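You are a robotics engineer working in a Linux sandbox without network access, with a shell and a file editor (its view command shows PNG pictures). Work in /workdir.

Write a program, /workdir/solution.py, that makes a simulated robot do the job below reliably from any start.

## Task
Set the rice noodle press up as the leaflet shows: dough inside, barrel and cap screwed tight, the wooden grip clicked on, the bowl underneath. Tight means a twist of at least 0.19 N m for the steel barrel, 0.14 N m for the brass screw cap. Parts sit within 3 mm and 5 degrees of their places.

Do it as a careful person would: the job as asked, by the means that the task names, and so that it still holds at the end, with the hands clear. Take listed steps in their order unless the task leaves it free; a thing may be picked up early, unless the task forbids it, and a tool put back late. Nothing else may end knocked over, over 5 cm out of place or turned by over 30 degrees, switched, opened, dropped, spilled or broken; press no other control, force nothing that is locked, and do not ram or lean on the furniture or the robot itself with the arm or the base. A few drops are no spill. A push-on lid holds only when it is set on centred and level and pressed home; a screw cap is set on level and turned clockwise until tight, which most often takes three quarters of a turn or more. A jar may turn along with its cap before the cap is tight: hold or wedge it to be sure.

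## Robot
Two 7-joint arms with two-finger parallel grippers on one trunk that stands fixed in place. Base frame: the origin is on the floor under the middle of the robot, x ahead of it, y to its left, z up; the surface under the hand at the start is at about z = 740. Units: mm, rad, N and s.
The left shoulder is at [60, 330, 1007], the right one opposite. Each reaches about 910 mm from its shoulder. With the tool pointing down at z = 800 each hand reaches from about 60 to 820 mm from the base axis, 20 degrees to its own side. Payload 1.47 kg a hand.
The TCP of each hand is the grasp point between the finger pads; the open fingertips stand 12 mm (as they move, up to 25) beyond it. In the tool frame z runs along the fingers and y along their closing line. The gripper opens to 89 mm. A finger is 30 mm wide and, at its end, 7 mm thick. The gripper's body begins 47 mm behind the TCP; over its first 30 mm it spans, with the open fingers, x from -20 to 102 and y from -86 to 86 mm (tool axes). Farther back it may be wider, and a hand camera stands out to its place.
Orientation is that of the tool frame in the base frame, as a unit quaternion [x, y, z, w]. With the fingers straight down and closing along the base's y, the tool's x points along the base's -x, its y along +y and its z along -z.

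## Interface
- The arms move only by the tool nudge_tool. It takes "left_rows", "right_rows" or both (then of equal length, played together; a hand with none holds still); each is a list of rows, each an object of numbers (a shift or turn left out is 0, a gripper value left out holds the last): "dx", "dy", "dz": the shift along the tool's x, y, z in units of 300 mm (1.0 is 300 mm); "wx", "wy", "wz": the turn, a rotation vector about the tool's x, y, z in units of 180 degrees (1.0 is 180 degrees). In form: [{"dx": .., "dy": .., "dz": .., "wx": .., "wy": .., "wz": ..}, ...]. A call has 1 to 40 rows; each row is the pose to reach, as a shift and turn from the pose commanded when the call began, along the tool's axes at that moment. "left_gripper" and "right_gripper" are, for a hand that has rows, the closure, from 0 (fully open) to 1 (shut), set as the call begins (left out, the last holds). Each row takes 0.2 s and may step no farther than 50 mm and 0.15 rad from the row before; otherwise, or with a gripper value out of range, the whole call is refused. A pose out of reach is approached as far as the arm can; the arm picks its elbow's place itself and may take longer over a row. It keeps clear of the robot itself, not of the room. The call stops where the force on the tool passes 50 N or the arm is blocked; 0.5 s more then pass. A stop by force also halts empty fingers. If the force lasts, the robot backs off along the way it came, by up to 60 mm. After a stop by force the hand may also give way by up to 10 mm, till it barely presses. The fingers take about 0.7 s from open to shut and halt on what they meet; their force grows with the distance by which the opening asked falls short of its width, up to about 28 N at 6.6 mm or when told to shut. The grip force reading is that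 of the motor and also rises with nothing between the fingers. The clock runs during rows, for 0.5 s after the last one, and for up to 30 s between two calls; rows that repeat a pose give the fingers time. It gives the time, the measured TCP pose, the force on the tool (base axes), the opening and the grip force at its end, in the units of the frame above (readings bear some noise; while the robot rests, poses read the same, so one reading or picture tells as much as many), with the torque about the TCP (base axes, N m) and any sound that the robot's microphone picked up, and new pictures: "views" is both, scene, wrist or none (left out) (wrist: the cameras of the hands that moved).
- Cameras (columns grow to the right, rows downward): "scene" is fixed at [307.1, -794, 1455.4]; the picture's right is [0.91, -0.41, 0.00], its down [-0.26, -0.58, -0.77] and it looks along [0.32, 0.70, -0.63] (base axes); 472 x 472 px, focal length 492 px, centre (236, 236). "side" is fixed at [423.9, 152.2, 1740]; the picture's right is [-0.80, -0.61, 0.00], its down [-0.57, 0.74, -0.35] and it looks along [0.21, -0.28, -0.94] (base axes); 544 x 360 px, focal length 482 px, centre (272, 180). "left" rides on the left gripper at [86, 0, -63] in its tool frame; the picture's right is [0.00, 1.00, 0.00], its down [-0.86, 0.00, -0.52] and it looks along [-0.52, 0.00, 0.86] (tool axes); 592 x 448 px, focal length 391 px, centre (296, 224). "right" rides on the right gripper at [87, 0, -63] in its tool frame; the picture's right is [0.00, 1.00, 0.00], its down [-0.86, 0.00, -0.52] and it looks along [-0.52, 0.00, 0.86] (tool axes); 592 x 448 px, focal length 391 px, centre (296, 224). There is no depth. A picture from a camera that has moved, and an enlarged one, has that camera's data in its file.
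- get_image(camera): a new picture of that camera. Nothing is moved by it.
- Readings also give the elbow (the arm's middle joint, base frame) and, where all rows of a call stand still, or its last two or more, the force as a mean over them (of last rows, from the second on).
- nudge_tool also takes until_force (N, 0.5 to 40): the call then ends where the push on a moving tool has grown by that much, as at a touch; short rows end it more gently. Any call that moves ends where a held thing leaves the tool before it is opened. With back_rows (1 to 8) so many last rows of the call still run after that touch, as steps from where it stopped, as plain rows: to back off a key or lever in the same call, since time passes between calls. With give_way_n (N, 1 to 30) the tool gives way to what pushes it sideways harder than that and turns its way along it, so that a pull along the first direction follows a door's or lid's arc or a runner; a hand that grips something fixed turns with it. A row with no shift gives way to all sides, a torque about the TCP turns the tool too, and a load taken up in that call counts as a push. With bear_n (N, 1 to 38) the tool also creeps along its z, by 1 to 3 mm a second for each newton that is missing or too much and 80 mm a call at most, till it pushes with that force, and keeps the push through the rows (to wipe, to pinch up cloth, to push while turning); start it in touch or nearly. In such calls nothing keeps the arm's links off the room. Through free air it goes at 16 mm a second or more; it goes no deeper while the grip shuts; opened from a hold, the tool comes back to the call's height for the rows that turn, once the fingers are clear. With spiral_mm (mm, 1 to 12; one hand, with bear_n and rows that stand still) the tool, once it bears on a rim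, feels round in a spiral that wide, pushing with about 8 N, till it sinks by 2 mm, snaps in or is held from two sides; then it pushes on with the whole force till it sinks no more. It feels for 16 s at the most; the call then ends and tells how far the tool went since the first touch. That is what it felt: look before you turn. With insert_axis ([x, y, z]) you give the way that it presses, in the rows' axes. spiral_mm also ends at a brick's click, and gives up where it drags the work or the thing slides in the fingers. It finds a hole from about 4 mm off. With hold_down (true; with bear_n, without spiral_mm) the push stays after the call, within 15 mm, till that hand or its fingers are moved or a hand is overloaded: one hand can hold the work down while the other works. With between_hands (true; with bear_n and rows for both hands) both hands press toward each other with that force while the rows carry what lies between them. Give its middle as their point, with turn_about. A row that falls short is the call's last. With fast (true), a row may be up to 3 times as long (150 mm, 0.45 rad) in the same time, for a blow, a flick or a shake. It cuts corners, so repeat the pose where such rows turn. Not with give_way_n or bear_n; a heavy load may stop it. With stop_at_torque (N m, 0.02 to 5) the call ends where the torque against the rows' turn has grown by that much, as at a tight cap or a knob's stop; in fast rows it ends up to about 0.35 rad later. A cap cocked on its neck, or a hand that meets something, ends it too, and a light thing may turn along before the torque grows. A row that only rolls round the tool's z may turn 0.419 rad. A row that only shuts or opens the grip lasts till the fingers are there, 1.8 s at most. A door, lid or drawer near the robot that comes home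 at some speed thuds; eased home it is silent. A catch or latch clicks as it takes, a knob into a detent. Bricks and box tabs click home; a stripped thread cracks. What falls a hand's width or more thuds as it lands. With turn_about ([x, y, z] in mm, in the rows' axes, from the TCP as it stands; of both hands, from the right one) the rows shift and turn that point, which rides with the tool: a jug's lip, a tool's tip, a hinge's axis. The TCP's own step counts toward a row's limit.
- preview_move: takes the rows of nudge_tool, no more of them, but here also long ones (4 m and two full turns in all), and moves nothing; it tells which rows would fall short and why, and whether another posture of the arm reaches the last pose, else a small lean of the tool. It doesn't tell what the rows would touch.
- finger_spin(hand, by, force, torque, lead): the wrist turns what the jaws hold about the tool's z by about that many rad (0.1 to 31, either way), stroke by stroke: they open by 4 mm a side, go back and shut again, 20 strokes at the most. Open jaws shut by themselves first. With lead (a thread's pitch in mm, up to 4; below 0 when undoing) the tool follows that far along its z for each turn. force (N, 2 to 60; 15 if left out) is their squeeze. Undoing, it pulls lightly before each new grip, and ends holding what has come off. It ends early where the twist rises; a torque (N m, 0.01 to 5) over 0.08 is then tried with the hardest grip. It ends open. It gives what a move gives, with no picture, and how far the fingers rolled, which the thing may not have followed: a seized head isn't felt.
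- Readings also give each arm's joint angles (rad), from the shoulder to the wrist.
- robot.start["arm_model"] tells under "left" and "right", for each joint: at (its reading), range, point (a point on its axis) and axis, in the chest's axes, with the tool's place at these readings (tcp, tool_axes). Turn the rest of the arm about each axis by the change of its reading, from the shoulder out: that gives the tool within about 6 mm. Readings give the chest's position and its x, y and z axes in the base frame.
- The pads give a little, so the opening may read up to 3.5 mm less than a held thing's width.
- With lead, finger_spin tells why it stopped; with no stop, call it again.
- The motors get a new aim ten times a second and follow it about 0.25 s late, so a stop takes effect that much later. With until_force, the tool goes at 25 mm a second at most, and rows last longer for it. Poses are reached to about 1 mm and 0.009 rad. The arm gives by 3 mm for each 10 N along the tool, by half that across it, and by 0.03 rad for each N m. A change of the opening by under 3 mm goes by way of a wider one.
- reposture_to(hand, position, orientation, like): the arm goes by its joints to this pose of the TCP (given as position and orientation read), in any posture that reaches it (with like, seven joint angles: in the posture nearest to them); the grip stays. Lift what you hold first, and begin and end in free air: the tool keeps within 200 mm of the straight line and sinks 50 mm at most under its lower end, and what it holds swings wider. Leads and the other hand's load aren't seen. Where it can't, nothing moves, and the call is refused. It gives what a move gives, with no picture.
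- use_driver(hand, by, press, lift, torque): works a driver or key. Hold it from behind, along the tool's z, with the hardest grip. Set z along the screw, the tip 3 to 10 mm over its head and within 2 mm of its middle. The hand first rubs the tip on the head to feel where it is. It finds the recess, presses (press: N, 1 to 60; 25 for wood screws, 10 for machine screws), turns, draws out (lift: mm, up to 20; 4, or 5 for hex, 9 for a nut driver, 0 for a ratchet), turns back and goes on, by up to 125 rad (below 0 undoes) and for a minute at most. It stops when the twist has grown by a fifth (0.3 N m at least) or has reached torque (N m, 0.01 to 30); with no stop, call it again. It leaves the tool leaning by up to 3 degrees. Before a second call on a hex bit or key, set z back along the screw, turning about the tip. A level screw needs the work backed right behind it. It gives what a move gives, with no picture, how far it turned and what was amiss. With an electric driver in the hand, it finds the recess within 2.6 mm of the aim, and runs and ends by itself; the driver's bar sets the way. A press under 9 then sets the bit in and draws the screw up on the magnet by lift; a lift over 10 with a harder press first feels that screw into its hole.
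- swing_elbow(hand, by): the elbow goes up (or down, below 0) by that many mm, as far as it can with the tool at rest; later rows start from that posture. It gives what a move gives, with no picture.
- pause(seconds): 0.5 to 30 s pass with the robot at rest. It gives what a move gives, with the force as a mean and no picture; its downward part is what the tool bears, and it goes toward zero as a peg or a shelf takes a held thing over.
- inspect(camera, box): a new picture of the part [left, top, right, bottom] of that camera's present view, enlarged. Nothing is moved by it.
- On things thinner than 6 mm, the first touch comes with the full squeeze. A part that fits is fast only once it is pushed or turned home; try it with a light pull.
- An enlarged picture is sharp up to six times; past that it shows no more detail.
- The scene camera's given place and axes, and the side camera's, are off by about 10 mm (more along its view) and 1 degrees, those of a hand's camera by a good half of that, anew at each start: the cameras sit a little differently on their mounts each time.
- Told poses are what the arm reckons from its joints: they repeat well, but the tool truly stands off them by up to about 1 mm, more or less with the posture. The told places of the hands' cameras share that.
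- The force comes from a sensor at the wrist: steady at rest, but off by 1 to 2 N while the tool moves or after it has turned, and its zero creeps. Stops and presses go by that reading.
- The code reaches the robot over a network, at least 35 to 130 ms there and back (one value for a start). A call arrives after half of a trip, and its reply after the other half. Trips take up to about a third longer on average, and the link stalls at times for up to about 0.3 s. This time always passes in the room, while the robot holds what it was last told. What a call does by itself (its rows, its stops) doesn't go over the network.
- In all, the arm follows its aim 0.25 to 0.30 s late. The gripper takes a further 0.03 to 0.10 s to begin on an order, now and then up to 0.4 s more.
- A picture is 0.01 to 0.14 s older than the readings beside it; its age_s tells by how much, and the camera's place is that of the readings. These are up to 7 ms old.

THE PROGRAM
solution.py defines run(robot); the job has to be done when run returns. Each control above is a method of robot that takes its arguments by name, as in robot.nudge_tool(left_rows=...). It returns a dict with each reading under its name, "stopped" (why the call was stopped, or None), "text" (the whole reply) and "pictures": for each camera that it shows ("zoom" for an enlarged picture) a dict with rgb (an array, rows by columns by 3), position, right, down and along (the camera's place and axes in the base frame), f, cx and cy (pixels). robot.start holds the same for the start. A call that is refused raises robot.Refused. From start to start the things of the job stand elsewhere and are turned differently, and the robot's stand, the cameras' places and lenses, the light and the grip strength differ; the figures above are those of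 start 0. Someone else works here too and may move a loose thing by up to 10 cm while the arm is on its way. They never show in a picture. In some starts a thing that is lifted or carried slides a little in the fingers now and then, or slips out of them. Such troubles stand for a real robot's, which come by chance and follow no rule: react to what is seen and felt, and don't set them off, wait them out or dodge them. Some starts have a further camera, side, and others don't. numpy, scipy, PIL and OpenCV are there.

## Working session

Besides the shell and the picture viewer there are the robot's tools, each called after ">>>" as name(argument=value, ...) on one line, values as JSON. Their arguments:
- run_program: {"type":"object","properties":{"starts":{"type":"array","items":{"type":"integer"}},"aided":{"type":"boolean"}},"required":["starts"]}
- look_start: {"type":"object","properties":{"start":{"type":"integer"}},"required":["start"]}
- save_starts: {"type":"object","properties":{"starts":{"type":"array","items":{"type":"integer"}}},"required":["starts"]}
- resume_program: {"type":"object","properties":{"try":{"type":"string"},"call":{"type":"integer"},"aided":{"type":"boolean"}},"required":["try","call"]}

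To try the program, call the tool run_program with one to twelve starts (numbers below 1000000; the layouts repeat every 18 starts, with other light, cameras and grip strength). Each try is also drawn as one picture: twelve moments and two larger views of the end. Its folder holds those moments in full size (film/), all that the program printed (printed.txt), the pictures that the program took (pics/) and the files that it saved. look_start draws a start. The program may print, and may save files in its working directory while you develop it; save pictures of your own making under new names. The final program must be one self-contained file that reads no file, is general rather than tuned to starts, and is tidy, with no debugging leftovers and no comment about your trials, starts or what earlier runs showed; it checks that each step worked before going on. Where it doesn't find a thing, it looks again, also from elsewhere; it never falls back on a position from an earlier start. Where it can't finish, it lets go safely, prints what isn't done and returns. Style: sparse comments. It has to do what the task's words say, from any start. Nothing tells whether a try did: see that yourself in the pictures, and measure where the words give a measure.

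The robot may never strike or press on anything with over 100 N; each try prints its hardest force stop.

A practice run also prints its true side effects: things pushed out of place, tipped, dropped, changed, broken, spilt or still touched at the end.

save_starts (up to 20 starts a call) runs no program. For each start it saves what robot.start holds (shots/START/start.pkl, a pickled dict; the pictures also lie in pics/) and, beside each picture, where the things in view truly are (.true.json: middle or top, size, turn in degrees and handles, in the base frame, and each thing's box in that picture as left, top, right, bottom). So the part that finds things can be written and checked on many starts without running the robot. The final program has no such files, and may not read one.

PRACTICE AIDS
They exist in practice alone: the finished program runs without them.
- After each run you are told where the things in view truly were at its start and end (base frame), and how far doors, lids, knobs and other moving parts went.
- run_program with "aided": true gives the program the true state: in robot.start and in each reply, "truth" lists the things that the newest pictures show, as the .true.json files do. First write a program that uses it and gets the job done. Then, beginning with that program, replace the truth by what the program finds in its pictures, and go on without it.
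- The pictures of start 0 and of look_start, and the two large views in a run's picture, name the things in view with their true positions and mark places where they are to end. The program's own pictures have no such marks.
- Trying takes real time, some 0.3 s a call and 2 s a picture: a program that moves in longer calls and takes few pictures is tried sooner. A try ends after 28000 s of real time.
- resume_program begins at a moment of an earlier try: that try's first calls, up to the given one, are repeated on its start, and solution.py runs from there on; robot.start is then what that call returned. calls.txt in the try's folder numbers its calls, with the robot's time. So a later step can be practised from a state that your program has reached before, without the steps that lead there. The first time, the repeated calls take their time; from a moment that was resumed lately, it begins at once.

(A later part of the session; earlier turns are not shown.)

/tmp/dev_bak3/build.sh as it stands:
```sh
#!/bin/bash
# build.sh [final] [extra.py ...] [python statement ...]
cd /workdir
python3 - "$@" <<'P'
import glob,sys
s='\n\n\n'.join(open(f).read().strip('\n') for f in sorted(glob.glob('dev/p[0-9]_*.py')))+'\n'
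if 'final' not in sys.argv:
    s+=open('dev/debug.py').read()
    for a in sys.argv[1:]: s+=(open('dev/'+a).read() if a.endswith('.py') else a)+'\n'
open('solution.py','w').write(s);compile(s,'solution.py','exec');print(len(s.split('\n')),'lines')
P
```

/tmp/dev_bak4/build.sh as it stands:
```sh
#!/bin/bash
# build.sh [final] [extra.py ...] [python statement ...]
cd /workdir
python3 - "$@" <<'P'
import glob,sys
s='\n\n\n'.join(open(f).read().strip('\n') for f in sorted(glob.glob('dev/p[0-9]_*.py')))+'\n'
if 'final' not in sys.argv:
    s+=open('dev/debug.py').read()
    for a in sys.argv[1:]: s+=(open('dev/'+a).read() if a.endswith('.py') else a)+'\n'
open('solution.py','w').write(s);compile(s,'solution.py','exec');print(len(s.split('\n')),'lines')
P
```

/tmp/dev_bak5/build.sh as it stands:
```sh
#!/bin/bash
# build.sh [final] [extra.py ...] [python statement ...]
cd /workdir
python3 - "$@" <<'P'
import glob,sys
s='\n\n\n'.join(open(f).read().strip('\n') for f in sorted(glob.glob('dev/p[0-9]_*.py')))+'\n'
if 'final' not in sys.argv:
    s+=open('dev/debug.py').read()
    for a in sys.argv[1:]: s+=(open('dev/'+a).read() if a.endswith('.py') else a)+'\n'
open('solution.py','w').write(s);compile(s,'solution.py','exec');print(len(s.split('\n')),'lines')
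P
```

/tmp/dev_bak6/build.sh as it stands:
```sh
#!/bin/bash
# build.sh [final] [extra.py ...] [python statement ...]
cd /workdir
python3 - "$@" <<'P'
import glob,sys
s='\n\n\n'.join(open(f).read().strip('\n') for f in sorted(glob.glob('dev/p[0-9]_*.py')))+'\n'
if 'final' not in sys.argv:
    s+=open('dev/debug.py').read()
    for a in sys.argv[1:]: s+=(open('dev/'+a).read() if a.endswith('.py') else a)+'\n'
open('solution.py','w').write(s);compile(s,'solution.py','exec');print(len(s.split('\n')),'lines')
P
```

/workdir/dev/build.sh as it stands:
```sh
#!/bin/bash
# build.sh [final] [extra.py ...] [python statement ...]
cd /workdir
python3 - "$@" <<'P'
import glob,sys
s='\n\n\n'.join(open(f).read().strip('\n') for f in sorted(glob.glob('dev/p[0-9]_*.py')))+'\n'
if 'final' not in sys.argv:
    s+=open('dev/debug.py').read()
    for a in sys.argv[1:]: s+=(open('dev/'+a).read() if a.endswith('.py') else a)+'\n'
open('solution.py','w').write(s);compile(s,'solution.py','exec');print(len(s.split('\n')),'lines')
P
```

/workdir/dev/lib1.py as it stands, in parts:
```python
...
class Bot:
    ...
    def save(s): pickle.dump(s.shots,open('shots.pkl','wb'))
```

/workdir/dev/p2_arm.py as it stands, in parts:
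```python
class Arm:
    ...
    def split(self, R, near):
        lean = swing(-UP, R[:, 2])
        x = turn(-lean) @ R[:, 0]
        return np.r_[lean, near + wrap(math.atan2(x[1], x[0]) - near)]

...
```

>>> run_program(starts=[1000,1001,1002,1003,1004,1005,1006,1007,1008])

```text
start 1000: the program ran to its end; ended at 530 s after 218 calls; force stops 0; side effects: none; picture: runs/035_start1000/film.png
truly, at the start (base frame, mm): brass noodle disc middle [790.0, 177.0, 748.0], turned 77.0 degrees; roll of rice dough middle [704.0, 54.0, 762.0], turned -3.0 degrees; press plunger middle [546.0, -103.0, 782.0], turned 17.0 degrees; blue-rimmed rice bowl middle [535.0, -346.0, 763.0], turned 160.0 degrees; steel barrel middle [555.0, 184.0, 787.0], turned -159.0 degrees; brass screw cap middle [741.0, -89.0, 750.0], turned -91.0 degrees; wooden palm grip middle [670.0, -272.0, 759.0], turned -51.0 degrees
truly, at the end (base frame, mm): brass noodle disc middle [650.0, 51.0, 833.0], turned 56.0 degrees; roll of rice dough middle [650.0, 50.0, 863.0], turned -44.0 degrees; press plunger middle [651.0, 50.0, 928.0], turned 37.0 degrees; blue-rimmed rice bowl middle [650.0, 52.0, 763.0], turned 178.0 degrees; steel barrel middle [650.0, 50.0, 873.0], turned -169.0 degrees; brass screw cap middle [650.0, 50.0, 919.0], turned -29.0 degrees; wooden palm grip middle [651.0, 50.0, 978.0], turned -21.0 degrees

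start 1001: the program ran to its end; ended at 548 s after 228 calls; force stops 0; side effects: none; picture: runs/035_start1001/film.png
truly, at the start (base frame, mm): brass noodle disc middle [566.0, 134.0, 748.0], turned -119.0 degrees; roll of rice dough middle [577.0, 359.0, 762.0], turned 135.0 degrees; press plunger middle [683.0, -105.0, 782.0], turned -157.0 degrees; blue-rimmed rice bowl middle [639.0, -292.0, 763.0], turned -153.0 degrees; steel barrel middle [563.0, 257.0, 787.0], turned 128.0 degrees; brass screw cap middle [538.0, 44.0, 750.0], turned 93.0 degrees; wooden palm grip middle [761.0, 99.0, 759.0], turned -46.0 degrees
truly, at the end (base frame, mm): brass noodle disc middle [650.0, 100.0, 833.0], turned -142.0 degrees; roll of rice dough middle [650.0, 101.0, 863.0], turned 88.0 degrees; press plunger middle [651.0, 101.0, 928.0], turned -127.0 degrees; blue-rimmed rice bowl middle [651.0, 100.0, 763.0], turned -125.0 degrees; steel barrel middle [650.0, 100.0, 873.0], turned 110.0 degrees; brass screw cap middle [650.0, 100.0, 919.0], turned 113.0 degrees; wooden palm grip middle [651.0, 101.0, 978.0], turned -16.0 degrees

start 1002: the program ran to its end; ended at 490 s after 202 calls; force stops 0; side effects: none; picture: runs/035_start1002/film.png
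truly, at the start (base frame, mm): brass noodle disc middle [621.0, 256.0, 748.0], turned -165.0 degrees; roll of rice dough middle [557.0, 183.0, 762.0], turned 120.0 degrees; press plunger middle [747.0, 46.0, 782.0], turned 77.0 degrees; blue-rimmed rice bowl middle [743.0, -359.0, 763.0], turned -160.0 degrees; steel barrel middle [503.0, 329.0, 787.0], turned -76.0 degrees; brass screw cap middle [740.0, -193.0, 750.0], turned 157.0 degrees; wooden palm grip middle [488.0, -302.0, 759.0], turned -118.0 degrees
truly, at the end (base frame, mm): brass noodle disc middle [650.0, 0.0, 833.0], turned 175.0 degrees; roll of rice dough middle [650.0, 0.0, 863.0], turned 104.0 degrees; press plunger middle [650.0, 0.0, 928.0], turned 97.0 degrees; blue-rimmed rice bowl middle [650.0, 0.0, 763.0], turned -133.0 degrees; steel barrel middle [650.0, 0.0, 873.0], turned -107.0 degrees; brass screw cap middle [650.0, 0.0, 919.0], turned -173.0 degrees; wooden palm grip middle [650.0, 0.0, 978.0], turned -88.0 degrees

start 1003: the program ran to its end; ended at 663 s after 267 calls; force stops 0; side effects: none; picture: runs/035_start1003/film.png
truly, at the start (base frame, mm): brass noodle disc middle [724.0, 359.0, 748.0], turned -168.0 degrees; roll of rice dough middle [793.0, 59.0, 762.0], turned 42.0 degrees; press plunger middle [616.0, 145.0, 782.0], turned 61.0 degrees; blue-rimmed rice bowl middle [676.0, -372.0, 763.0], turned 90.0 degrees; steel barrel middle [599.0, 350.0, 787.0], turned 129.0 degrees; brass screw cap middle [516.0, -13.0, 750.0], turned -87.0 degrees; wooden palm grip middle [651.0, -234.0, 759.0], turned 179.0 degrees
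truly, at the end (base frame, mm): brass noodle disc middle [650.0, 0.0, 833.0], turned 132.0 degrees; roll of rice dough middle [651.0, 1.0, 863.0], turned 11.0 degrees; press plunger middle [650.0, 0.0, 928.0], turned 41.0 degrees; blue-rimmed rice bowl middle [649.0, 0.0, 763.0], turned 104.0 degrees; steel barrel middle [650.0, 0.0, 873.0], turned 99.0 degrees; brass screw cap middle [650.0, 0.0, 919.0], turned -97.0 degrees; wooden palm grip middle [650.0, 0.0, 978.0], turned -151.0 degrees

start 1004: the program ran to its end; ended at 465 s after 188 calls; force stops 0; side effects: none; picture: runs/035_start1004/film.png
truly, at the start (base frame, mm): brass noodle disc middle [602.0, 168.0, 748.0], turned -140.0 degrees; roll of rice dough middle [471.0, 272.0, 762.0], turned -133.0 degrees; press plunger middle [503.0, 70.0, 782.0], turned -81.0 degrees; blue-rimmed rice bowl middle [532.0, -267.0, 763.0], turned -140.0 degrees; steel barrel middle [755.0, 26.0, 787.0], turned -116.0 degrees; brass screw cap middle [514.0, -31.0, 750.0], turned -68.0 degrees; wooden palm grip middle [714.0, -195.0, 759.0], turned 151.0 degrees
truly, at the end (base frame, mm): brass noodle disc middle [651.0, 1.0, 833.0], turned -153.0 degrees; roll of rice dough middle [652.0, 0.0, 863.0], turned -154.0 degrees; press plunger middle [650.0, 0.0, 928.0], turned -82.0 degrees; blue-rimmed rice bowl middle [650.0, 0.0, 763.0], turned -140.0 degrees; steel barrel middle [650.0, 0.0, 873.0], turned -135.0 degrees; brass screw cap middle [650.0, 0.0, 919.0], turned -79.0 degrees; wooden palm grip middle [650.0, 0.0, 978.0], turned -179.0 degrees

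start 1005: the program ran to its end; ended at 544 s after 231 calls; force stops 0; side effects: none; picture: runs/035_start1005/film.png
truly, at the start (base frame, mm): brass noodle disc middle [607.0, 299.0, 748.0], turned -79.0 degrees; roll of rice dough middle [603.0, 191.0, 766.0], turned 56.0 degrees; press plunger middle [763.0, -122.0, 782.0], turned -2.0 degrees; blue-rimmed rice bowl middle [662.0, -362.0, 763.0], turned 47.0 degrees; steel barrel middle [495.0, 218.0, 787.0], turned -20.0 degrees; brass screw cap middle [740.0, 17.0, 750.0], turned 87.0 degrees; wooden palm grip middle [522.0, 59.0, 759.0], turned 138.0 degrees; blue dough plate middle [656.0, 177.0, 742.0], turned -92.0 degrees
truly, at the end (base frame, mm): brass noodle disc middle [650.0, 1.0, 833.0], turned -108.0 degrees; roll of rice dough middle [650.0, 1.0, 863.0], turned 15.0 degrees; press plunger middle [651.0, 1.0, 928.0], turned 19.0 degrees; blue-rimmed rice bowl middle [651.0, 0.0, 763.0], turned 65.0 degrees; steel barrel middle [650.0, 0.0, 873.0], turned -50.0 degrees; brass screw cap middle [650.0, 0.0, 919.0], turned 59.0 degrees; wooden palm grip middle [651.0, 1.0, 978.0], turned 138.0 degrees

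start 1006: the program ran to its end; ended at 497 s after 206 calls; force stops 0; side effects: none; picture: runs/035_start1006/film.png
truly, at the start (base frame, mm): brass noodle disc middle [596.0, 183.0, 748.0], turned 1.0 degrees; roll of rice dough middle [495.0, 301.0, 762.0], turned 168.0 degrees; press plunger middle [746.0, 55.0, 782.0], turned -158.0 degrees; blue-rimmed rice bowl middle [783.0, -119.0, 763.0], turned 0.0 degrees; steel barrel middle [528.0, 72.0, 787.0], turned 11.0 degrees; brass screw cap middle [567.0, -265.0, 750.0], turned 88.0 degrees; wooden palm grip middle [511.0, -97.0, 759.0], turned -168.0 degrees
truly, at the end (base frame, mm): brass noodle disc middle [650.0, 0.0, 833.0], turned -10.0 degrees; roll of rice dough middle [650.0, 1.0, 863.0], turned 132.0 degrees; press plunger middle [650.0, 0.0, 928.0], turned -168.0 degrees; blue-rimmed rice bowl middle [650.0, 0.0, 763.0], turned 25.0 degrees; steel barrel middle [650.0, 0.0, 873.0], turned 21.0 degrees; brass screw cap middle [650.0, 0.0, 919.0], turned 118.0 degrees; wooden palm grip middle [650.0, 0.0, 978.0], turned -158.0 degrees

start 1007: the program ran to its end; ended at 544 s after 216 calls; force stops 0; side effects: none; picture: runs/035_start1007/film.png
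truly, at the start (base frame, mm): brass noodle disc middle [764.0, 51.0, 748.0], turned 170.0 degrees; roll of rice dough middle [619.0, 247.0, 762.0], turned 117.0 degrees; press plunger middle [439.0, -216.0, 782.0], turned 42.0 degrees; blue-rimmed rice bowl middle [732.0, -356.0, 763.0], turned -153.0 degrees; steel barrel middle [494.0, 135.0, 787.0], turned -148.0 degrees; brass screw cap middle [727.0, -186.0, 750.0], turned -157.0 degrees; wooden palm grip middle [610.0, 146.0, 759.0], turned -15.0 degrees; blue dough plate middle [730.0, 210.0, 742.0], turned -90.0 degrees
truly, at the end (base frame, mm): brass noodle disc middle [650.0, 0.0, 833.0], turned 152.0 degrees; roll of rice dough middle [651.0, 1.0, 863.0], turned 81.0 degrees; press plunger middle [650.0, 0.0, 928.0], turned 1.0 degrees; blue-rimmed rice bowl middle [649.0, 0.0, 763.0], turned -154.0 degrees; steel barrel middle [650.0, 0.0, 873.0], turned -148.0 degrees; brass screw cap middle [650.0, 0.0, 919.0], turned -128.0 degrees; wooden palm grip middle [650.0, 0.0, 978.0], turned 4.0 degrees

start 1008: the program ran to its end; ended at 464 s after 187 calls; force stops 0; side effects: none; picture: runs/035_start1008/film.png
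truly, at the start (base frame, mm): brass noodle disc middle [627.0, 175.0, 748.0], turned 116.0 degrees; roll of rice dough middle [578.0, 65.0, 762.0], turned -31.0 degrees; press plunger middle [763.0, -221.0, 782.0], turned 112.0 degrees; blue-rimmed rice bowl middle [719.0, -451.0, 763.0], turned 0.0 degrees; steel barrel middle [540.0, -122.0, 787.0], turned 165.0 degrees; brass screw cap middle [577.0, -393.0, 750.0], turned -145.0 degrees; wooden palm grip middle [780.0, -91.0, 759.0], turned 36.0 degrees; blue dough plate middle [684.0, 141.0, 742.0], turned -64.0 degrees
truly, at the end (base frame, mm): brass noodle disc middle [649.0, -100.0, 833.0], turned 96.0 degrees; roll of rice dough middle [650.0, -98.0, 863.0], turned -54.0 degrees; press plunger middle [650.0, -99.0, 928.0], turned 121.0 degrees; blue-rimmed rice bowl middle [649.0, -100.0, 763.0], turned 23.0 degrees; steel barrel middle [650.0, -100.0, 873.0], turned 165.0 degrees; brass screw cap middle [650.0, -100.0, 919.0], turned -114.0 degrees; wooden palm grip middle [650.0, -99.0, 978.0], turned -14.0 degrees
```

```bash
cd /workdir; md5sum solution.py; ls runs/035_start1003; grep -n -i -E "spin|snap|left the tool|thud" runs/035_start1003/calls.txt | cut -c1-260 | head -12; head -5 runs/035_start1003/calls.txt | cut -c1-260
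```

```text
66a061742d46fa919011fc88776f4ec3  solution.py
calls.txt
film
film.png
pics
printed.txt
solution.py
136:136 368.1 s finger_spin
213:213 572.7 s finger_spin
1 5.8 s nudge_tool
2 7.2 s nudge_tool
3 13.2 s nudge_tool
4 16.4 s nudge_tool
5 19.9 s nudge_tool
```

>>> run_program(starts=[1009,1010,1011,1012,1013,1014,1015,1016,1017])

```text
start 1009: the program ran to its end; ended at 590 s after 237 calls; force stops 0; side effects: none; picture: runs/036_start1009/film.png
truly, at the start (base frame, mm): brass noodle disc middle [602.0, 243.0, 748.0], turned -72.0 degrees; roll of rice dough middle [730.0, 235.0, 767.0], turned 62.0 degrees; press plunger middle [554.0, -175.0, 782.0], turned 103.0 degrees; blue-rimmed rice bowl middle [579.0, -435.0, 763.0], turned -19.0 degrees; steel barrel middle [714.0, 20.0, 787.0], turned -141.0 degrees; brass screw cap middle [635.0, -169.0, 750.0], turned -151.0 degrees; wooden palm grip middle [758.0, -81.0, 759.0], turned 15.0 degrees; blue dough plate middle [752.0, 200.0, 742.0], turned -99.0 degrees
truly, at the end (base frame, mm): brass noodle disc middle [650.0, 1.0, 833.0], turned -86.0 degrees; roll of rice dough middle [651.0, 0.0, 863.0], turned 34.0 degrees; press plunger middle [650.0, 1.0, 928.0], turned 122.0 degrees; blue-rimmed rice bowl middle [649.0, 0.0, 763.0], turned 1.0 degrees; steel barrel middle [650.0, 0.0, 873.0], turned 179.0 degrees; brass screw cap middle [650.0, 0.0, 919.0], turned -125.0 degrees; wooden palm grip middle [650.0, 1.0, 978.0], turned 36.0 degrees

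start 1010: the program ran to its end; ended at 572 s after 253 calls; force stops 0; side effects: none; picture: runs/036_start1010/film.png
truly, at the start (base frame, mm): brass noodle disc middle [461.0, 243.0, 748.0], turned 25.0 degrees; roll of rice dough middle [642.0, 142.0, 758.0], turned -178.0 degrees; press plunger middle [524.0, -118.0, 782.0], turned -159.0 degrees; blue-rimmed rice bowl middle [624.0, -447.0, 763.0], turned -151.0 degrees; steel barrel middle [691.0, 334.0, 787.0], turned 163.0 degrees; brass screw cap middle [596.0, -263.0, 750.0], turned -106.0 degrees; wooden palm grip middle [917.0, -286.0, 759.0], turned -123.0 degrees; blue dough plate middle [638.0, 228.0, 742.0], turned -99.0 degrees
truly, at the end (base frame, mm): brass noodle disc middle [651.0, 0.0, 833.0], turned 4.0 degrees; roll of rice dough middle [650.0, -1.0, 863.0], turned -123.0 degrees; press plunger middle [649.0, 1.0, 928.0], turned -149.0 degrees; blue-rimmed rice bowl middle [649.0, 1.0, 763.0], turned -127.0 degrees; steel barrel middle [650.0, 0.0, 873.0], turned 123.0 degrees; brass screw cap middle [650.0, 0.0, 919.0], turned -75.0 degrees; wooden palm grip middle [649.0, 1.0, 978.0], turned -102.0 degrees

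start 1011: the program ran to its end; ended at 558 s after 227 calls; force stops 0; side effects: none; picture: runs/036_start1011/film.png
truly, at the start (base frame, mm): brass noodle disc middle [624.0, 123.0, 748.0], turned 127.0 degrees; roll of rice dough middle [774.0, 199.0, 765.0], turned 97.0 degrees; press plunger middle [579.0, -39.0, 782.0], turned -41.0 degrees; blue-rimmed rice bowl middle [711.0, -368.0, 763.0], turned 12.0 degrees; steel barrel middle [755.0, 60.0, 787.0], turned 100.0 degrees; brass screw cap middle [624.0, -233.0, 750.0], turned -109.0 degrees; wooden palm grip middle [480.0, -19.0, 759.0], turned 47.0 degrees; blue dough plate middle [721.0, 216.0, 742.0], turned -96.0 degrees
truly, at the end (base frame, mm): brass noodle disc middle [649.0, -49.0, 833.0], turned 106.0 degrees; roll of rice dough middle [651.0, -50.0, 863.0], turned 68.0 degrees; press plunger middle [650.0, -48.0, 928.0], turned -61.0 degrees; blue-rimmed rice bowl middle [650.0, -50.0, 763.0], turned 37.0 degrees; steel barrel middle [650.0, -50.0, 873.0], turned 70.0 degrees; brass screw cap middle [650.0, -50.0, 919.0], turned -93.0 degrees; wooden palm grip middle [650.0, -48.0, 978.0], turned 24.0 degrees

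start 1012: the program ran to its end; ended at 549 s after 215 calls; force stops 0; side effects: none; picture: runs/036_start1012/film.png
truly, at the start (base frame, mm): brass noodle disc middle [754.0, 9.0, 748.0], turned 159.0 degrees; roll of rice dough middle [736.0, -77.0, 762.0], turned 82.0 degrees; press plunger middle [704.0, -304.0, 782.0], turned 88.0 degrees; blue-rimmed rice bowl middle [774.0, -421.0, 763.0], turned 125.0 degrees; steel barrel middle [661.0, 216.0, 787.0], turned 179.0 degrees; brass screw cap middle [547.0, -321.0, 750.0], turned -87.0 degrees; wooden palm grip middle [766.0, -228.0, 759.0], turned -96.0 degrees; blue dough plate middle [730.0, 110.0, 742.0], turned -90.0 degrees
truly, at the end (base frame, mm): brass noodle disc middle [650.0, -100.0, 833.0], turned 119.0 degrees; roll of rice dough middle [652.0, -100.0, 863.0], turned 113.0 degrees; press plunger middle [651.0, -100.0, 928.0], turned 108.0 degrees; blue-rimmed rice bowl middle [650.0, -100.0, 763.0], turned 156.0 degrees; steel barrel middle [650.0, -100.0, 873.0], turned 139.0 degrees; brass screw cap middle [650.0, -100.0, 919.0], turned -68.0 degrees; wooden palm grip middle [651.0, -100.0, 978.0], turned -86.0 degrees

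start 1013: the program ran to its end; ended at 485 s after 200 calls; force stops 0; side effects: none; picture: runs/036_start1013/film.png
truly, at the start (base frame, mm): brass noodle disc middle [582.0, 225.0, 748.0], turned 52.0 degrees; roll of rice dough middle [751.0, 111.0, 762.0], turned -161.0 degrees; press plunger middle [711.0, 19.0, 782.0], turned 146.0 degrees; blue-rimmed rice bowl middle [506.0, -373.0, 763.0], turned -175.0 degrees; steel barrel middle [696.0, 339.0, 787.0], turned 20.0 degrees; brass screw cap middle [539.0, -90.0, 750.0], turned 177.0 degrees; wooden palm grip middle [689.0, -192.0, 759.0], turned 129.0 degrees; blue dough plate middle [730.0, 210.0, 742.0], turned -90.0 degrees
truly, at the end (base frame, mm): brass noodle disc middle [650.0, -1.0, 833.0], turned 31.0 degrees; roll of rice dough middle [650.0, -1.0, 863.0], turned 173.0 degrees; press plunger middle [650.0, 0.0, 928.0], turned -154.0 degrees; blue-rimmed rice bowl middle [650.0, 0.0, 763.0], turned -158.0 degrees; steel barrel middle [650.0, 0.0, 873.0], turned -20.0 degrees; brass screw cap middle [650.0, 0.0, 919.0], turned -172.0 degrees; wooden palm grip middle [650.0, 0.0, 978.0], turned 159.0 degrees

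start 1014: the program ran to its end; ended at 614 s after 244 calls; force stops 0; side effects: none; picture: runs/036_start1014/film.png
truly, at the start (base frame, mm): brass noodle disc middle [808.0, 72.0, 748.0], turned -68.0 degrees; roll of rice dough middle [639.0, 233.0, 762.0], turned 4.0 degrees; press plunger middle [503.0, -162.0, 782.0], turned -19.0 degrees; blue-rimmed rice bowl middle [752.0, -369.0, 763.0], turned 59.0 degrees; steel barrel middle [494.0, -52.0, 787.0], turned -77.0 degrees; brass screw cap middle [716.0, -224.0, 750.0], turned -110.0 degrees; wooden palm grip middle [724.0, -122.0, 759.0], turned -86.0 degrees
truly, at the end (base frame, mm): brass noodle disc middle [650.0, 50.0, 833.0], turned -79.0 degrees; roll of rice dough middle [650.0, 50.0, 863.0], turned -18.0 degrees; press plunger middle [649.0, 50.0, 928.0], turned 11.0 degrees; blue-rimmed rice bowl middle [650.0, 51.0, 763.0], turned 102.0 degrees; steel barrel middle [650.0, 50.0, 873.0], turned -86.0 degrees; brass screw cap middle [650.0, 50.0, 919.0], turned -75.0 degrees; wooden palm grip middle [649.0, 50.0, 978.0], turned -63.0 degrees

start 1015: the program ran to its end; ended at 744 s after 301 calls; force stops 0; side effects: none; picture: runs/036_start1015/film.png
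truly, at the start (base frame, mm): brass noodle disc middle [590.0, 112.0, 748.0], turned -27.0 degrees; roll of rice dough middle [441.0, -102.0, 762.0], turned -100.0 degrees; press plunger middle [553.0, -68.0, 782.0], turned 55.0 degrees; blue-rimmed rice bowl middle [707.0, -466.0, 763.0], turned 153.0 degrees; steel barrel middle [541.0, 210.0, 787.0], turned 149.0 degrees; brass screw cap middle [688.0, -281.0, 750.0], turned -114.0 degrees; wooden palm grip middle [763.0, -85.0, 759.0], turned 159.0 degrees; blue dough plate middle [730.0, 110.0, 742.0], turned -90.0 degrees
truly, at the end (base frame, mm): brass noodle disc middle [650.0, -100.0, 833.0], turned -57.0 degrees; roll of rice dough middle [650.0, -101.0, 863.0], turned -123.0 degrees; press plunger middle [650.0, -101.0, 928.0], turned 45.0 degrees; blue-rimmed rice bowl middle [650.0, -100.0, 763.0], turned -180.0 degrees; steel barrel middle [650.0, -100.0, 873.0], turned -146.0 degrees; brass screw cap middle [650.0, -100.0, 919.0], turned -92.0 degrees; wooden palm grip middle [650.0, -101.0, 978.0], turned 157.0 degrees

start 1016: the program ran to its end; ended at 443 s after 186 calls; force stops 0; side effects: none; picture: runs/036_start1016/film.png
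truly, at the start (base frame, mm): brass noodle disc middle [749.0, 331.0, 748.0], turned -84.0 degrees; roll of rice dough middle [449.0, 480.0, 762.0], turned -111.0 degrees; press plunger middle [807.0, 58.0, 782.0], turned 71.0 degrees; blue-rimmed rice bowl middle [572.0, -87.0, 763.0], turned -176.0 degrees; steel barrel middle [585.0, 311.0, 787.0], turned -159.0 degrees; brass screw cap middle [598.0, 95.0, 750.0], turned 76.0 degrees; wooden palm grip middle [769.0, 177.0, 759.0], turned 171.0 degrees
truly, at the end (base frame, mm): brass noodle disc middle [650.0, 300.0, 833.0], turned -82.0 degrees; roll of rice dough middle [652.0, 300.0, 863.0], turned -129.0 degrees; press plunger middle [651.0, 300.0, 928.0], turned 91.0 degrees; blue-rimmed rice bowl middle [649.0, 299.0, 763.0], turned -153.0 degrees; steel barrel middle [650.0, 300.0, 873.0], turned -159.0 degrees; brass screw cap middle [650.0, 300.0, 919.0], turned 101.0 degrees; wooden palm grip middle [651.0, 300.0, 978.0], turned 171.0 degrees

start 1017: the program ran to its end; ended at 555 s after 239 calls; force stops 0; side effects: none; picture: runs/036_start1017/film.png
truly, at the start (base frame, mm): brass noodle disc middle [726.0, 186.0, 748.0], turned 50.0 degrees; roll of rice dough middle [640.0, 479.0, 762.0], turned 22.0 degrees; press plunger middle [510.0, -73.0, 782.0], turned -3.0 degrees; blue-rimmed rice bowl middle [748.0, -130.0, 763.0], turned -105.0 degrees; steel barrel middle [568.0, 197.0, 787.0], turned -118.0 degrees; brass screw cap middle [503.0, 65.0, 750.0], turned 106.0 degrees; wooden palm grip middle [752.0, 280.0, 759.0], turned 52.0 degrees
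truly, at the end (base frame, mm): brass noodle disc middle [649.0, 200.0, 833.0], turned 41.0 degrees; roll of rice dough middle [650.0, 201.0, 863.0], turned 1.0 degrees; press plunger middle [650.0, 199.0, 928.0], turned 27.0 degrees; blue-rimmed rice bowl middle [649.0, 200.0, 763.0], turned -131.0 degrees; steel barrel middle [650.0, 200.0, 873.0], turned -115.0 degrees; brass screw cap middle [650.0, 200.0, 919.0], turned 125.0 degrees; wooden palm grip middle [650.0, 199.0, 978.0], turned 53.0 degrees
```

```bash
cd /workdir; ls runs/036_start1015/pics | head -30 | tr '\n' ' '; echo; for d in runs/03[56]_*; do echo "$(basename $d) zooms $(grep -c inspect $d/calls.txt) images $(grep -c get_image $d/calls.txt) spins $(grep -c finger_spin $d/calls.txt) printed '$(cat $d/printed.txt)'"; done
```

```text
000_left.json 000_left.png 000_right.json 000_right.png 000_scene.json 000_scene.png 000_side.json 000_side.png 010_left.json 010_left.png 012_left.json 012_left.png 016_right.json 016_right.png 019_right.json 019_right.png 022_right.json 022_right.png 024_right.json 024_right.png 027_right.json 027_right.png 029_right.json 029_right.png 036_left.json 036_left.png 039_left.json 039_left.png 041_left.json 041_left.png 
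035_start1000 zooms 8 images 45 spins 2 printed ''
035_start1001 zooms 9 images 53 spins 2 printed ''
035_start1002 zooms 8 images 47 spins 2 printed ''
035_start1003 zooms 11 images 66 spins 2 printed ''
035_start1004 zooms 7 images 43 spins 2 printed ''
035_start1005 zooms 9 images 48 spins 2 printed ''
035_start1006 zooms 7 images 44 spins 2 printed ''
035_start1007 zooms 8 images 48 spins 2 printed ''
035_start1008 zooms 7 images 43 spins 2 printed ''
036_start1009 zooms 9 images 53 spins 2 printed ''
036_start1010 zooms 9 images 50 spins 2 printed ''
036_start1011 zooms 8 images 46 spins 2 printed ''
036_start1012 zooms 8 images 45 spins 2 printed ''
036_start1013 zooms 7 images 43 spins 2 printed ''
036_start1014 zooms 8 images 49 spins 2 printed ''
036_start1015 zooms 11 images 65 spins 4 printed ''
036_start1016 zooms 7 images 43 spins 2 printed ''
036_start1017 zooms 9 images 54 spins 2 printed ''
```

View /workdir/runs/036_start1015/film.png

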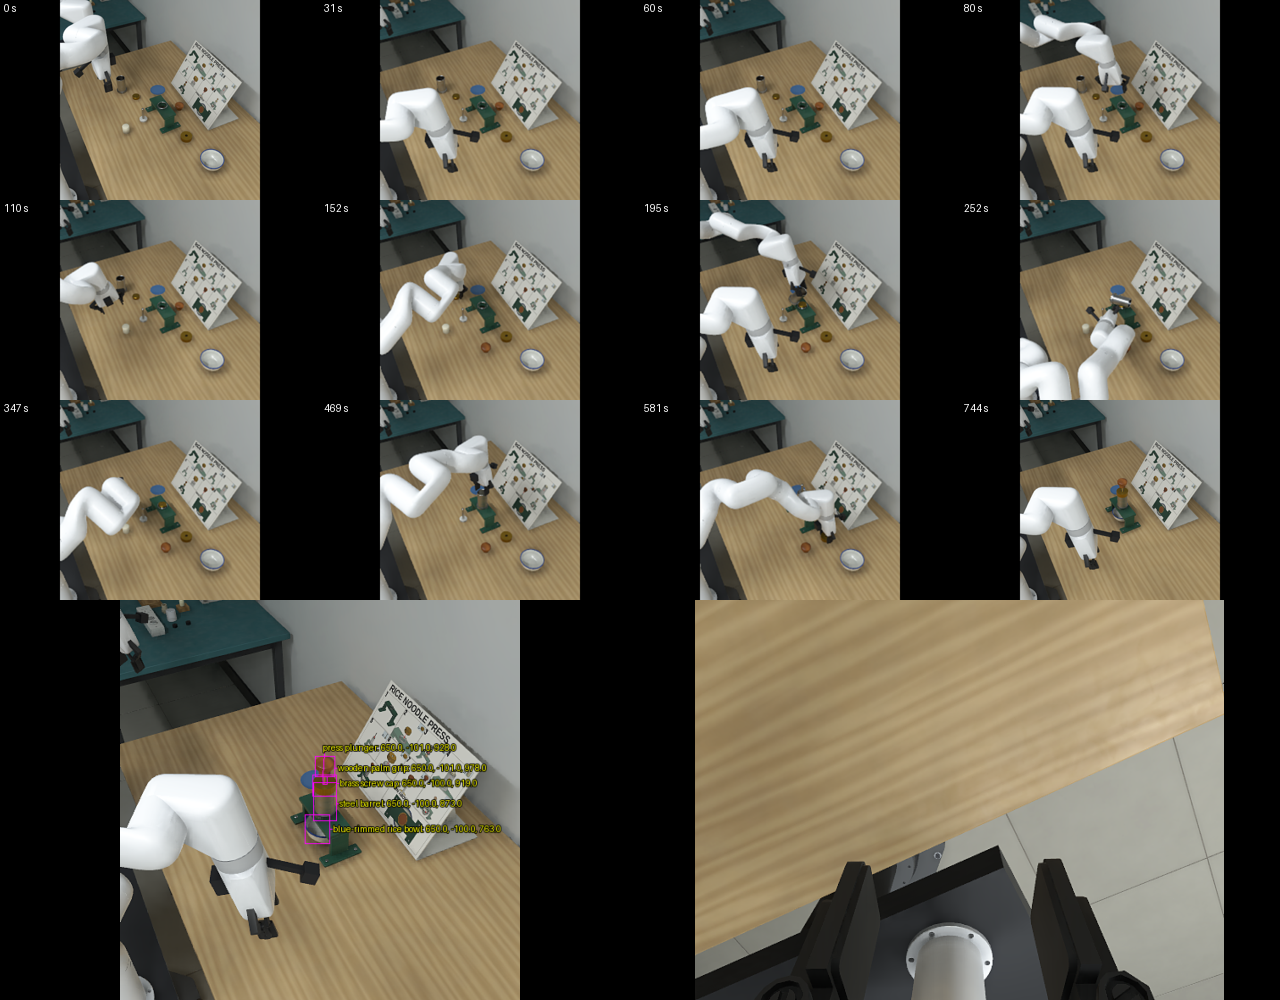

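```bash
cd /workdir; awk '$1>=78 && $1<=160' runs/036_start1015/calls.txt | awk '{printf "%s:%s:%s ", $1,$2,substr($4,1,6)}'; echo; cat > /tmp/mont2.py <<'E'
import sys,glob,os
from PIL import Image,ImageDraw
def mont(files,out,cols,w=250,h=190,labels=None):
    rows=(len(files)+cols-1)//cols;im=Image.new('RGB',(cols*w,rows*h))
    for i,f in enumerate(files):
        if not f: continue
        t=Image.open(f).convert('RGB').resize((w,h));ImageDraw.Draw(t).text((3,2),labels[i] if labels else os.path.basename(f)[:-4],fill=(255,255,0));im.paste(t,(i%cols*w,i//cols*h))
    im.save(out)
if __name__=='__main__':
    d,a,b=sys.argv[1],int(sys.argv[2]),int(sys.argv[3])
    mont([f for f in sorted(glob.glob(d+'/pics/*.png')) if a<=int(os.path.basename(f)[:3])<=b],'/workdir/view/seq.png',6)
E
python3 /tmp/mont2.py runs/036_start1015 80 165
```

```text
78:178.6:repost 79:182.6:nudge_ 80:182.7:inspec 81:183.6:nudge_ 82:186.6:nudge_ 83:187.6:nudge_ 84:188.6:nudge_ 85:189.6:nudge_ 86:189.7:get_im 87:191.5:nudge_ 88:195.5:nudge_ 89:195.6:get_im 90:196.6:nudge_ 91:198.8:nudge_ 92:200.4:nudge_ 93:200.5:get_im 94:209.5:nudge_ 95:209.6:get_im 96:210.6:nudge_ 97:215.6:nudge_ 98:217.4:nudge_ 99:222.1:nudge_ 100:224.7:nudge_ 101:225.7:nudge_ 102:228.1:finger 103:230.2:finger 104:231.7:nudge_ 105:233.2:nudge_ 106:238.7:nudge_ 107:238.7:get_im 108:243.4:nudge_ 109:243.5:get_im 110:249.1:nudge_ 111:249.2:get_im 112:251.9:nudge_ 113:252.0:get_im 114:274.3:nudge_ 115:274.3:get_im 116:277.1:nudge_ 117:281.5:nudge_ 118:287.6:repost 119:292.2:nudge_ 120:292.3:get_im 121:295.8:nudge_ 122:295.8:get_im 123:299.6:nudge_ 124:299.7:get_im 125:327.8:nudge_ 126:332.4:nudge_ 127:332.5:inspec 128:333.5:nudge_ 129:336.7:nudge_ 130:337.7:nudge_ 131:338.7:nudge_ 132:338.8:get_im 133:340.6:nudge_ 134:347.2:nudge_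 135:350.4:nudge_ 136:351.4:nudge_ 137:353.4:nudge_ 138:353.5:get_im 139:358.6:nudge_ 140:360.0:nudge_ 141:361.6:repost 142:366.2:nudge_ 143:367.6:nudge_ 144:367.7:inspec 145:368.6:nudge_ 146:371.6:nudge_ 147:372.6:nudge_ 148:372.7:get_im 149:374.5:nudge_ 150:378.0:nudge_ 151:378.1:get_im 152:379.2:nudge_ 153:383.1:nudge_ 154:383.2:get_im 155:384.2:nudge_ 156:385.2:nudge_ 157:445.0:finger 158:446.0:nudge_ 159:447.8:nudge_ 160:451.2:nudge_ 
```

View /workdir/view/seq.png

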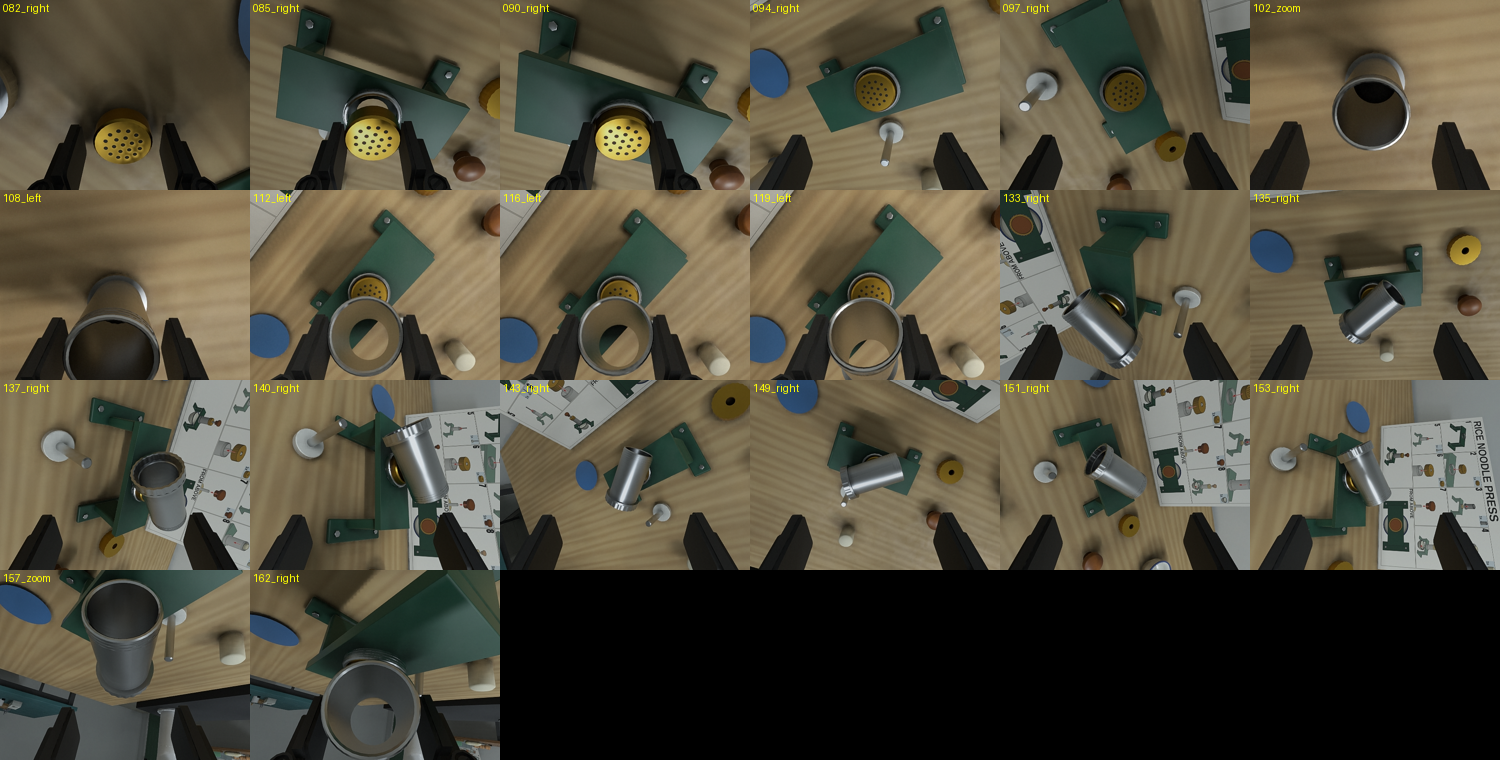

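```bash
cd /workdir; cp solution.py /tmp/final_v1.py; dev/build.sh
```

```text
1851 lines
```

>>> run_program(starts=[1015,1003], aided=true)

```text
start 1015: the program ran to its end; ended at 594 s after 243 calls; force stops 0; side effects: none; picture: runs/037_start1015/film.png
truly, at the start (base frame, mm): brass noodle disc middle [590.0, 112.0, 748.0], turned -27.0 degrees; roll of rice dough middle [441.0, -102.0, 762.0], turned -100.0 degrees; press plunger middle [553.0, -68.0, 782.0], turned 55.0 degrees; blue-rimmed rice bowl middle [707.0, -466.0, 763.0], turned 153.0 degrees; steel barrel middle [541.0, 210.0, 787.0], turned 149.0 degrees; brass screw cap middle [688.0, -281.0, 750.0], turned -114.0 degrees; wooden palm grip middle [763.0, -85.0, 759.0], turned 159.0 degrees; blue dough plate middle [730.0, 110.0, 742.0], turned -90.0 degrees
truly, at the end (base frame, mm): brass noodle disc middle [650.0, -100.0, 833.0], turned -59.0 degrees; roll of rice dough middle [651.0, -100.0, 863.0], turned -125.0 degrees; press plunger middle [651.0, -99.0, 928.0], turned 45.0 degrees; blue-rimmed rice bowl middle [650.0, -100.0, 763.0], turned 178.0 degrees; steel barrel middle [650.0, -100.0, 873.0], turned 108.0 degrees; brass screw cap middle [650.0, -100.0, 919.0], turned -93.0 degrees; wooden palm grip middle [651.0, -99.0, 978.0], turned -148.0 degrees
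t 594 calls 242

start 1003: the program ran to its end; ended at 523 s after 219 calls; force stops 0; side effects: none; picture: runs/037_start1003/film.png
truly, at the start (base frame, mm): brass noodle disc middle [724.0, 359.0, 748.0], turned -168.0 degrees; roll of rice dough middle [793.0, 59.0, 762.0], turned 42.0 degrees; press plunger middle [616.0, 145.0, 782.0], turned 61.0 degrees; blue-rimmed rice bowl middle [676.0, -372.0, 763.0], turned 90.0 degrees; steel barrel middle [599.0, 350.0, 787.0], turned 129.0 degrees; brass screw cap middle [516.0, -13.0, 750.0], turned -87.0 degrees; wooden palm grip middle [651.0, -234.0, 759.0], turned 179.0 degrees
truly, at the end (base frame, mm): brass noodle disc middle [651.0, 0.0, 833.0], turned 161.0 degrees; roll of rice dough middle [649.0, -1.0, 863.0], turned 15.0 degrees; press plunger middle [651.0, 0.0, 928.0], turned 41.0 degrees; blue-rimmed rice bowl middle [649.0, 0.0, 763.0], turned 105.0 degrees; steel barrel middle [650.0, 0.0, 873.0], turned 94.0 degrees; brass screw cap middle [650.0, 0.0, 919.0], turned -103.0 degrees; wooden palm grip middle [651.0, 0.0, 978.0], turned -151.0 degrees
t 523 calls 219
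```

```bash
cd /workdir; cat > solution.py <<'E'
def run(robot):
    s=robot.start
    print([l for l in s['text'].split('\n') if not l.startswith(('right','chest','truth','left_el','left_jo','left joints'))])
    r=robot.get_image(camera='left')
    print([{k:v for k,v in t.items() if k in('name','centre','tilt')} for t in r['truth'] if 'barrel' in t['name'] or 'disc' in t['name']])
E
sed -n '/fit_part barrel/,/fit_part dough/p' runs/037_start1015/log.txt | cut -c1-200
```

```text
 102  244.4  > fit_part barrel
 102  244.4    > ready barrel
 102  244.4    > pick plan(L hold(barrel 0.32 o65) yaw -0.2 cost 0.9 -> barrel[ 649.  -100.3  857. ]^0 s0.00 m0)
 104  250.5      reposture [-0.627, -0.733, 0.089, 2.449, 0.089, 1.225, -0.126] None
 106  254.6      fit verify barrel s=0.86 m=131 foot [541.4 209.7 740. ] d [0.6 0.3 0. ] da 0.000 lean 0.0 | err [ 0.4 -0.3  0.5] prior [-0.2 -0.6  0.5] tilt 0
 112  261.6      fit verify barrel s=0.81 m=97 foot [541.4 209.7 740. ] d [0. 0. 0.] da 0.000 lean 0.0 | err [ 0.4 -0.3  0.5] prior [ 0.4 -0.3  0.5] tilt 0
 113  263.4    > insert L -0.87
 115  267.4      fit regauge barrel s=0.67 m=77 foot [650.5 -99.3 856.3] d [0.  0.  0.3] da 0.000 lean 0.2 | err [ 0.3  0.6 -0.2] prior [ 0.3  0.6 -0.5] tilt 0
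 119  274.4      stop: row 14 (left hand): touch  [646.2, -94.0, 915.9] [0.3, 0.4, -1.7] 50.0
 120  274.4      fit regauge barrel s=0.69 m=95 foot [650.5 -99.8 830.7] d [ 0.   0.  -0.9] da 0.000 lean 0.3 | err [ 0.6  0.4 -0.8] prior [0.6 0.4 0.1] tilt 0
 121  275.5    > screw barrel
 127  350.2      spin ['fingers rolled: 12.793', 'strokes: 7', 'stopped: the twist at the wrist rose to the torque asked for']
 128  351.3    < screw True 
 128  351.3  > fit_part dough
```

>>> resume_program(try="036_start1015", call=88, aided=true)

```text
start 1015: the program ran to its end; ended at 196 s after 1 calls; force stops 0; side effects: np barrel is still touched; picture: runs/038_start1015/film.png
truly, at the start (base frame, mm): brass noodle disc middle [590.0, 112.0, 748.0], turned -27.0 degrees; roll of rice dough middle [441.0, -102.0, 762.0], turned -100.0 degrees; press plunger middle [553.0, -68.0, 782.0], turned 55.0 degrees; blue-rimmed rice bowl middle [707.0, -466.0, 763.0], turned 153.0 degrees; steel barrel middle [541.0, 210.0, 787.0], turned 149.0 degrees; brass screw cap middle [688.0, -281.0, 750.0], turned -114.0 degrees; wooden palm grip middle [763.0, -85.0, 759.0], turned 159.0 degrees; blue dough plate middle [730.0, 110.0, 742.0], turned -90.0 degrees
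truly, at the end (base frame, mm): brass noodle disc middle [650.0, -101.0, 833.0], turned -57.0 degrees; roll of rice dough middle [441.0, -102.0, 762.0], turned -100.0 degrees; press plunger middle [553.0, -68.0, 782.0], turned 55.0 degrees; blue-rimmed rice bowl middle [707.0, -466.0, 763.0], turned 153.0 degrees; steel barrel middle [635.0, -82.0, 889.0], turned 106.0 degrees; brass screw cap middle [688.0, -281.0, 750.0], turned -114.0 degrees; wooden palm grip middle [562.0, -299.0, 759.0], turned 138.0 degrees; leaflet middle [917.0, -86.0, 873.0], turned -93.0 degrees; blue dough plate middle [730.0, 110.0, 742.0], turned -90.0 degrees
['t: 195.5', 'left_position: [645.2, -93.4, 939.2]', 'left_orientation: [0.896, -0.415, 0.143, 0.068]', 'left_ft_force: [-0.5, 0.9, -1.8]', 'left_wrist_torque: [0.03, 0.04, -0.02]', 'left_opening: 50.0', 'left_gripper_force: 27.2']
[{'name': 'brass noodle disc', 'centre': [650.0, -101.0, 833.0], 'tilt': 0}, {'name': 'steel barrel', 'centre': [635.0, -82.0, 889.0], 'tilt': 33}]
```

>>> resume_program(try="036_start1015", call=92, aided=true)

```text
start 1015: the program ran to its end; ended at 201 s after 1 calls; force stops 0; side effects: np barrel is still touched; picture: runs/039_start1015/film.png
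truly, at the start (base frame, mm): brass noodle disc middle [590.0, 112.0, 748.0], turned -27.0 degrees; roll of rice dough middle [441.0, -102.0, 762.0], turned -100.0 degrees; press plunger middle [553.0, -68.0, 782.0], turned 55.0 degrees; blue-rimmed rice bowl middle [707.0, -466.0, 763.0], turned 153.0 degrees; steel barrel middle [541.0, 210.0, 787.0], turned 149.0 degrees; brass screw cap middle [688.0, -281.0, 750.0], turned -114.0 degrees; wooden palm grip middle [763.0, -85.0, 759.0], turned 159.0 degrees; blue dough plate middle [730.0, 110.0, 742.0], turned -90.0 degrees
truly, at the end (base frame, mm): brass noodle disc middle [650.0, -101.0, 833.0], turned -57.0 degrees; roll of rice dough middle [441.0, -102.0, 762.0], turned -100.0 degrees; press plunger middle [553.0, -68.0, 782.0], turned 55.0 degrees; blue-rimmed rice bowl middle [707.0, -466.0, 763.0], turned 153.0 degrees; steel barrel middle [634.0, -80.0, 881.0], turned 104.0 degrees; brass screw cap middle [688.0, -281.0, 750.0], turned -114.0 degrees; wooden palm grip middle [562.0, -299.0, 759.0], turned 138.0 degrees; leaflet middle [917.0, -86.0, 873.0], turned -93.0 degrees; blue dough plate middle [730.0, 110.0, 742.0], turned -90.0 degrees
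['t: 200.4', 'left_position: [646.4, -94.1, 929.5]', 'left_orientation: [0.894, -0.419, 0.144, 0.069]', 'left_ft_force: [0.5, 0.0, -0.9]', 'left_wrist_torque: [-0.01, -0.05, -0.02]', 'left_opening: 50.0', 'left_gripper_force: 27.2', "stopped in row 5 (left hand): the force on the tool changed by as much as was asked; the commanded pose now lies on the row's line, as far along as the tool got"]
[{'name': 'brass noodle disc', 'centre': [650.0, -101.0, 833.0], 'tilt': 0}, {'name': 'steel barrel', 'centre': [634.0, -80.0, 881.0], 'tilt': 38}]
```

>>> resume_program(try="036_start1015", call=94, aided=true)

```text
start 1015: the program ran to its end; ended at 210 s after 1 calls; force stops 0; side effects: np barrel is still touched; picture: runs/040_start1015/film.png
truly, at the start (base frame, mm): brass noodle disc middle [590.0, 112.0, 748.0], turned -27.0 degrees; roll of rice dough middle [441.0, -102.0, 762.0], turned -100.0 degrees; press plunger middle [553.0, -68.0, 782.0], turned 55.0 degrees; blue-rimmed rice bowl middle [707.0, -466.0, 763.0], turned 153.0 degrees; steel barrel middle [541.0, 210.0, 787.0], turned 149.0 degrees; brass screw cap middle [688.0, -281.0, 750.0], turned -114.0 degrees; wooden palm grip middle [763.0, -85.0, 759.0], turned 159.0 degrees; blue dough plate middle [730.0, 110.0, 742.0], turned -90.0 degrees
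truly, at the end (base frame, mm): brass noodle disc middle [650.0, -101.0, 833.0], turned -57.0 degrees; roll of rice dough middle [441.0, -102.0, 762.0], turned -100.0 degrees; press plunger middle [553.0, -68.0, 782.0], turned 55.0 degrees; blue-rimmed rice bowl middle [707.0, -466.0, 763.0], turned 153.0 degrees; steel barrel middle [629.0, -72.0, 879.0], turned 103.0 degrees; brass screw cap middle [688.0, -281.0, 750.0], turned -114.0 degrees; wooden palm grip middle [562.0, -299.0, 759.0], turned 138.0 degrees; blue dough plate middle [730.0, 110.0, 742.0], turned -90.0 degrees; leaflet middle [917.0, -86.0, 873.0], turned -93.0 degrees
['t: 209.5', 'left_position: [644.7, -89.3, 921.0]', 'left_orientation: [0.896, -0.415, 0.144, 0.068]', 'left_ft_force: [-0.1, -0.1, -2.2]', 'left_mean force: [1.23, -1.54, 5.28]', 'left_wrist_torque: [-0.05, -0.04, 0.01]', 'left_opening: 50.0', 'left_gripper_force: 26.8', 'the left tool went since the first touch: [-1.1, 4.7, -8.5]', 'stopped in row 2 (left hand): it sank and bears again, or is held from two sides; the commanded pose is now the measured one']
[{'name': 'brass noodle disc', 'centre': [650.0, -101.0, 833.0], 'tilt': 0}, {'name': 'steel barrel', 'centre': [629.0, -72.0, 879.0], 'tilt': 50}]
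```

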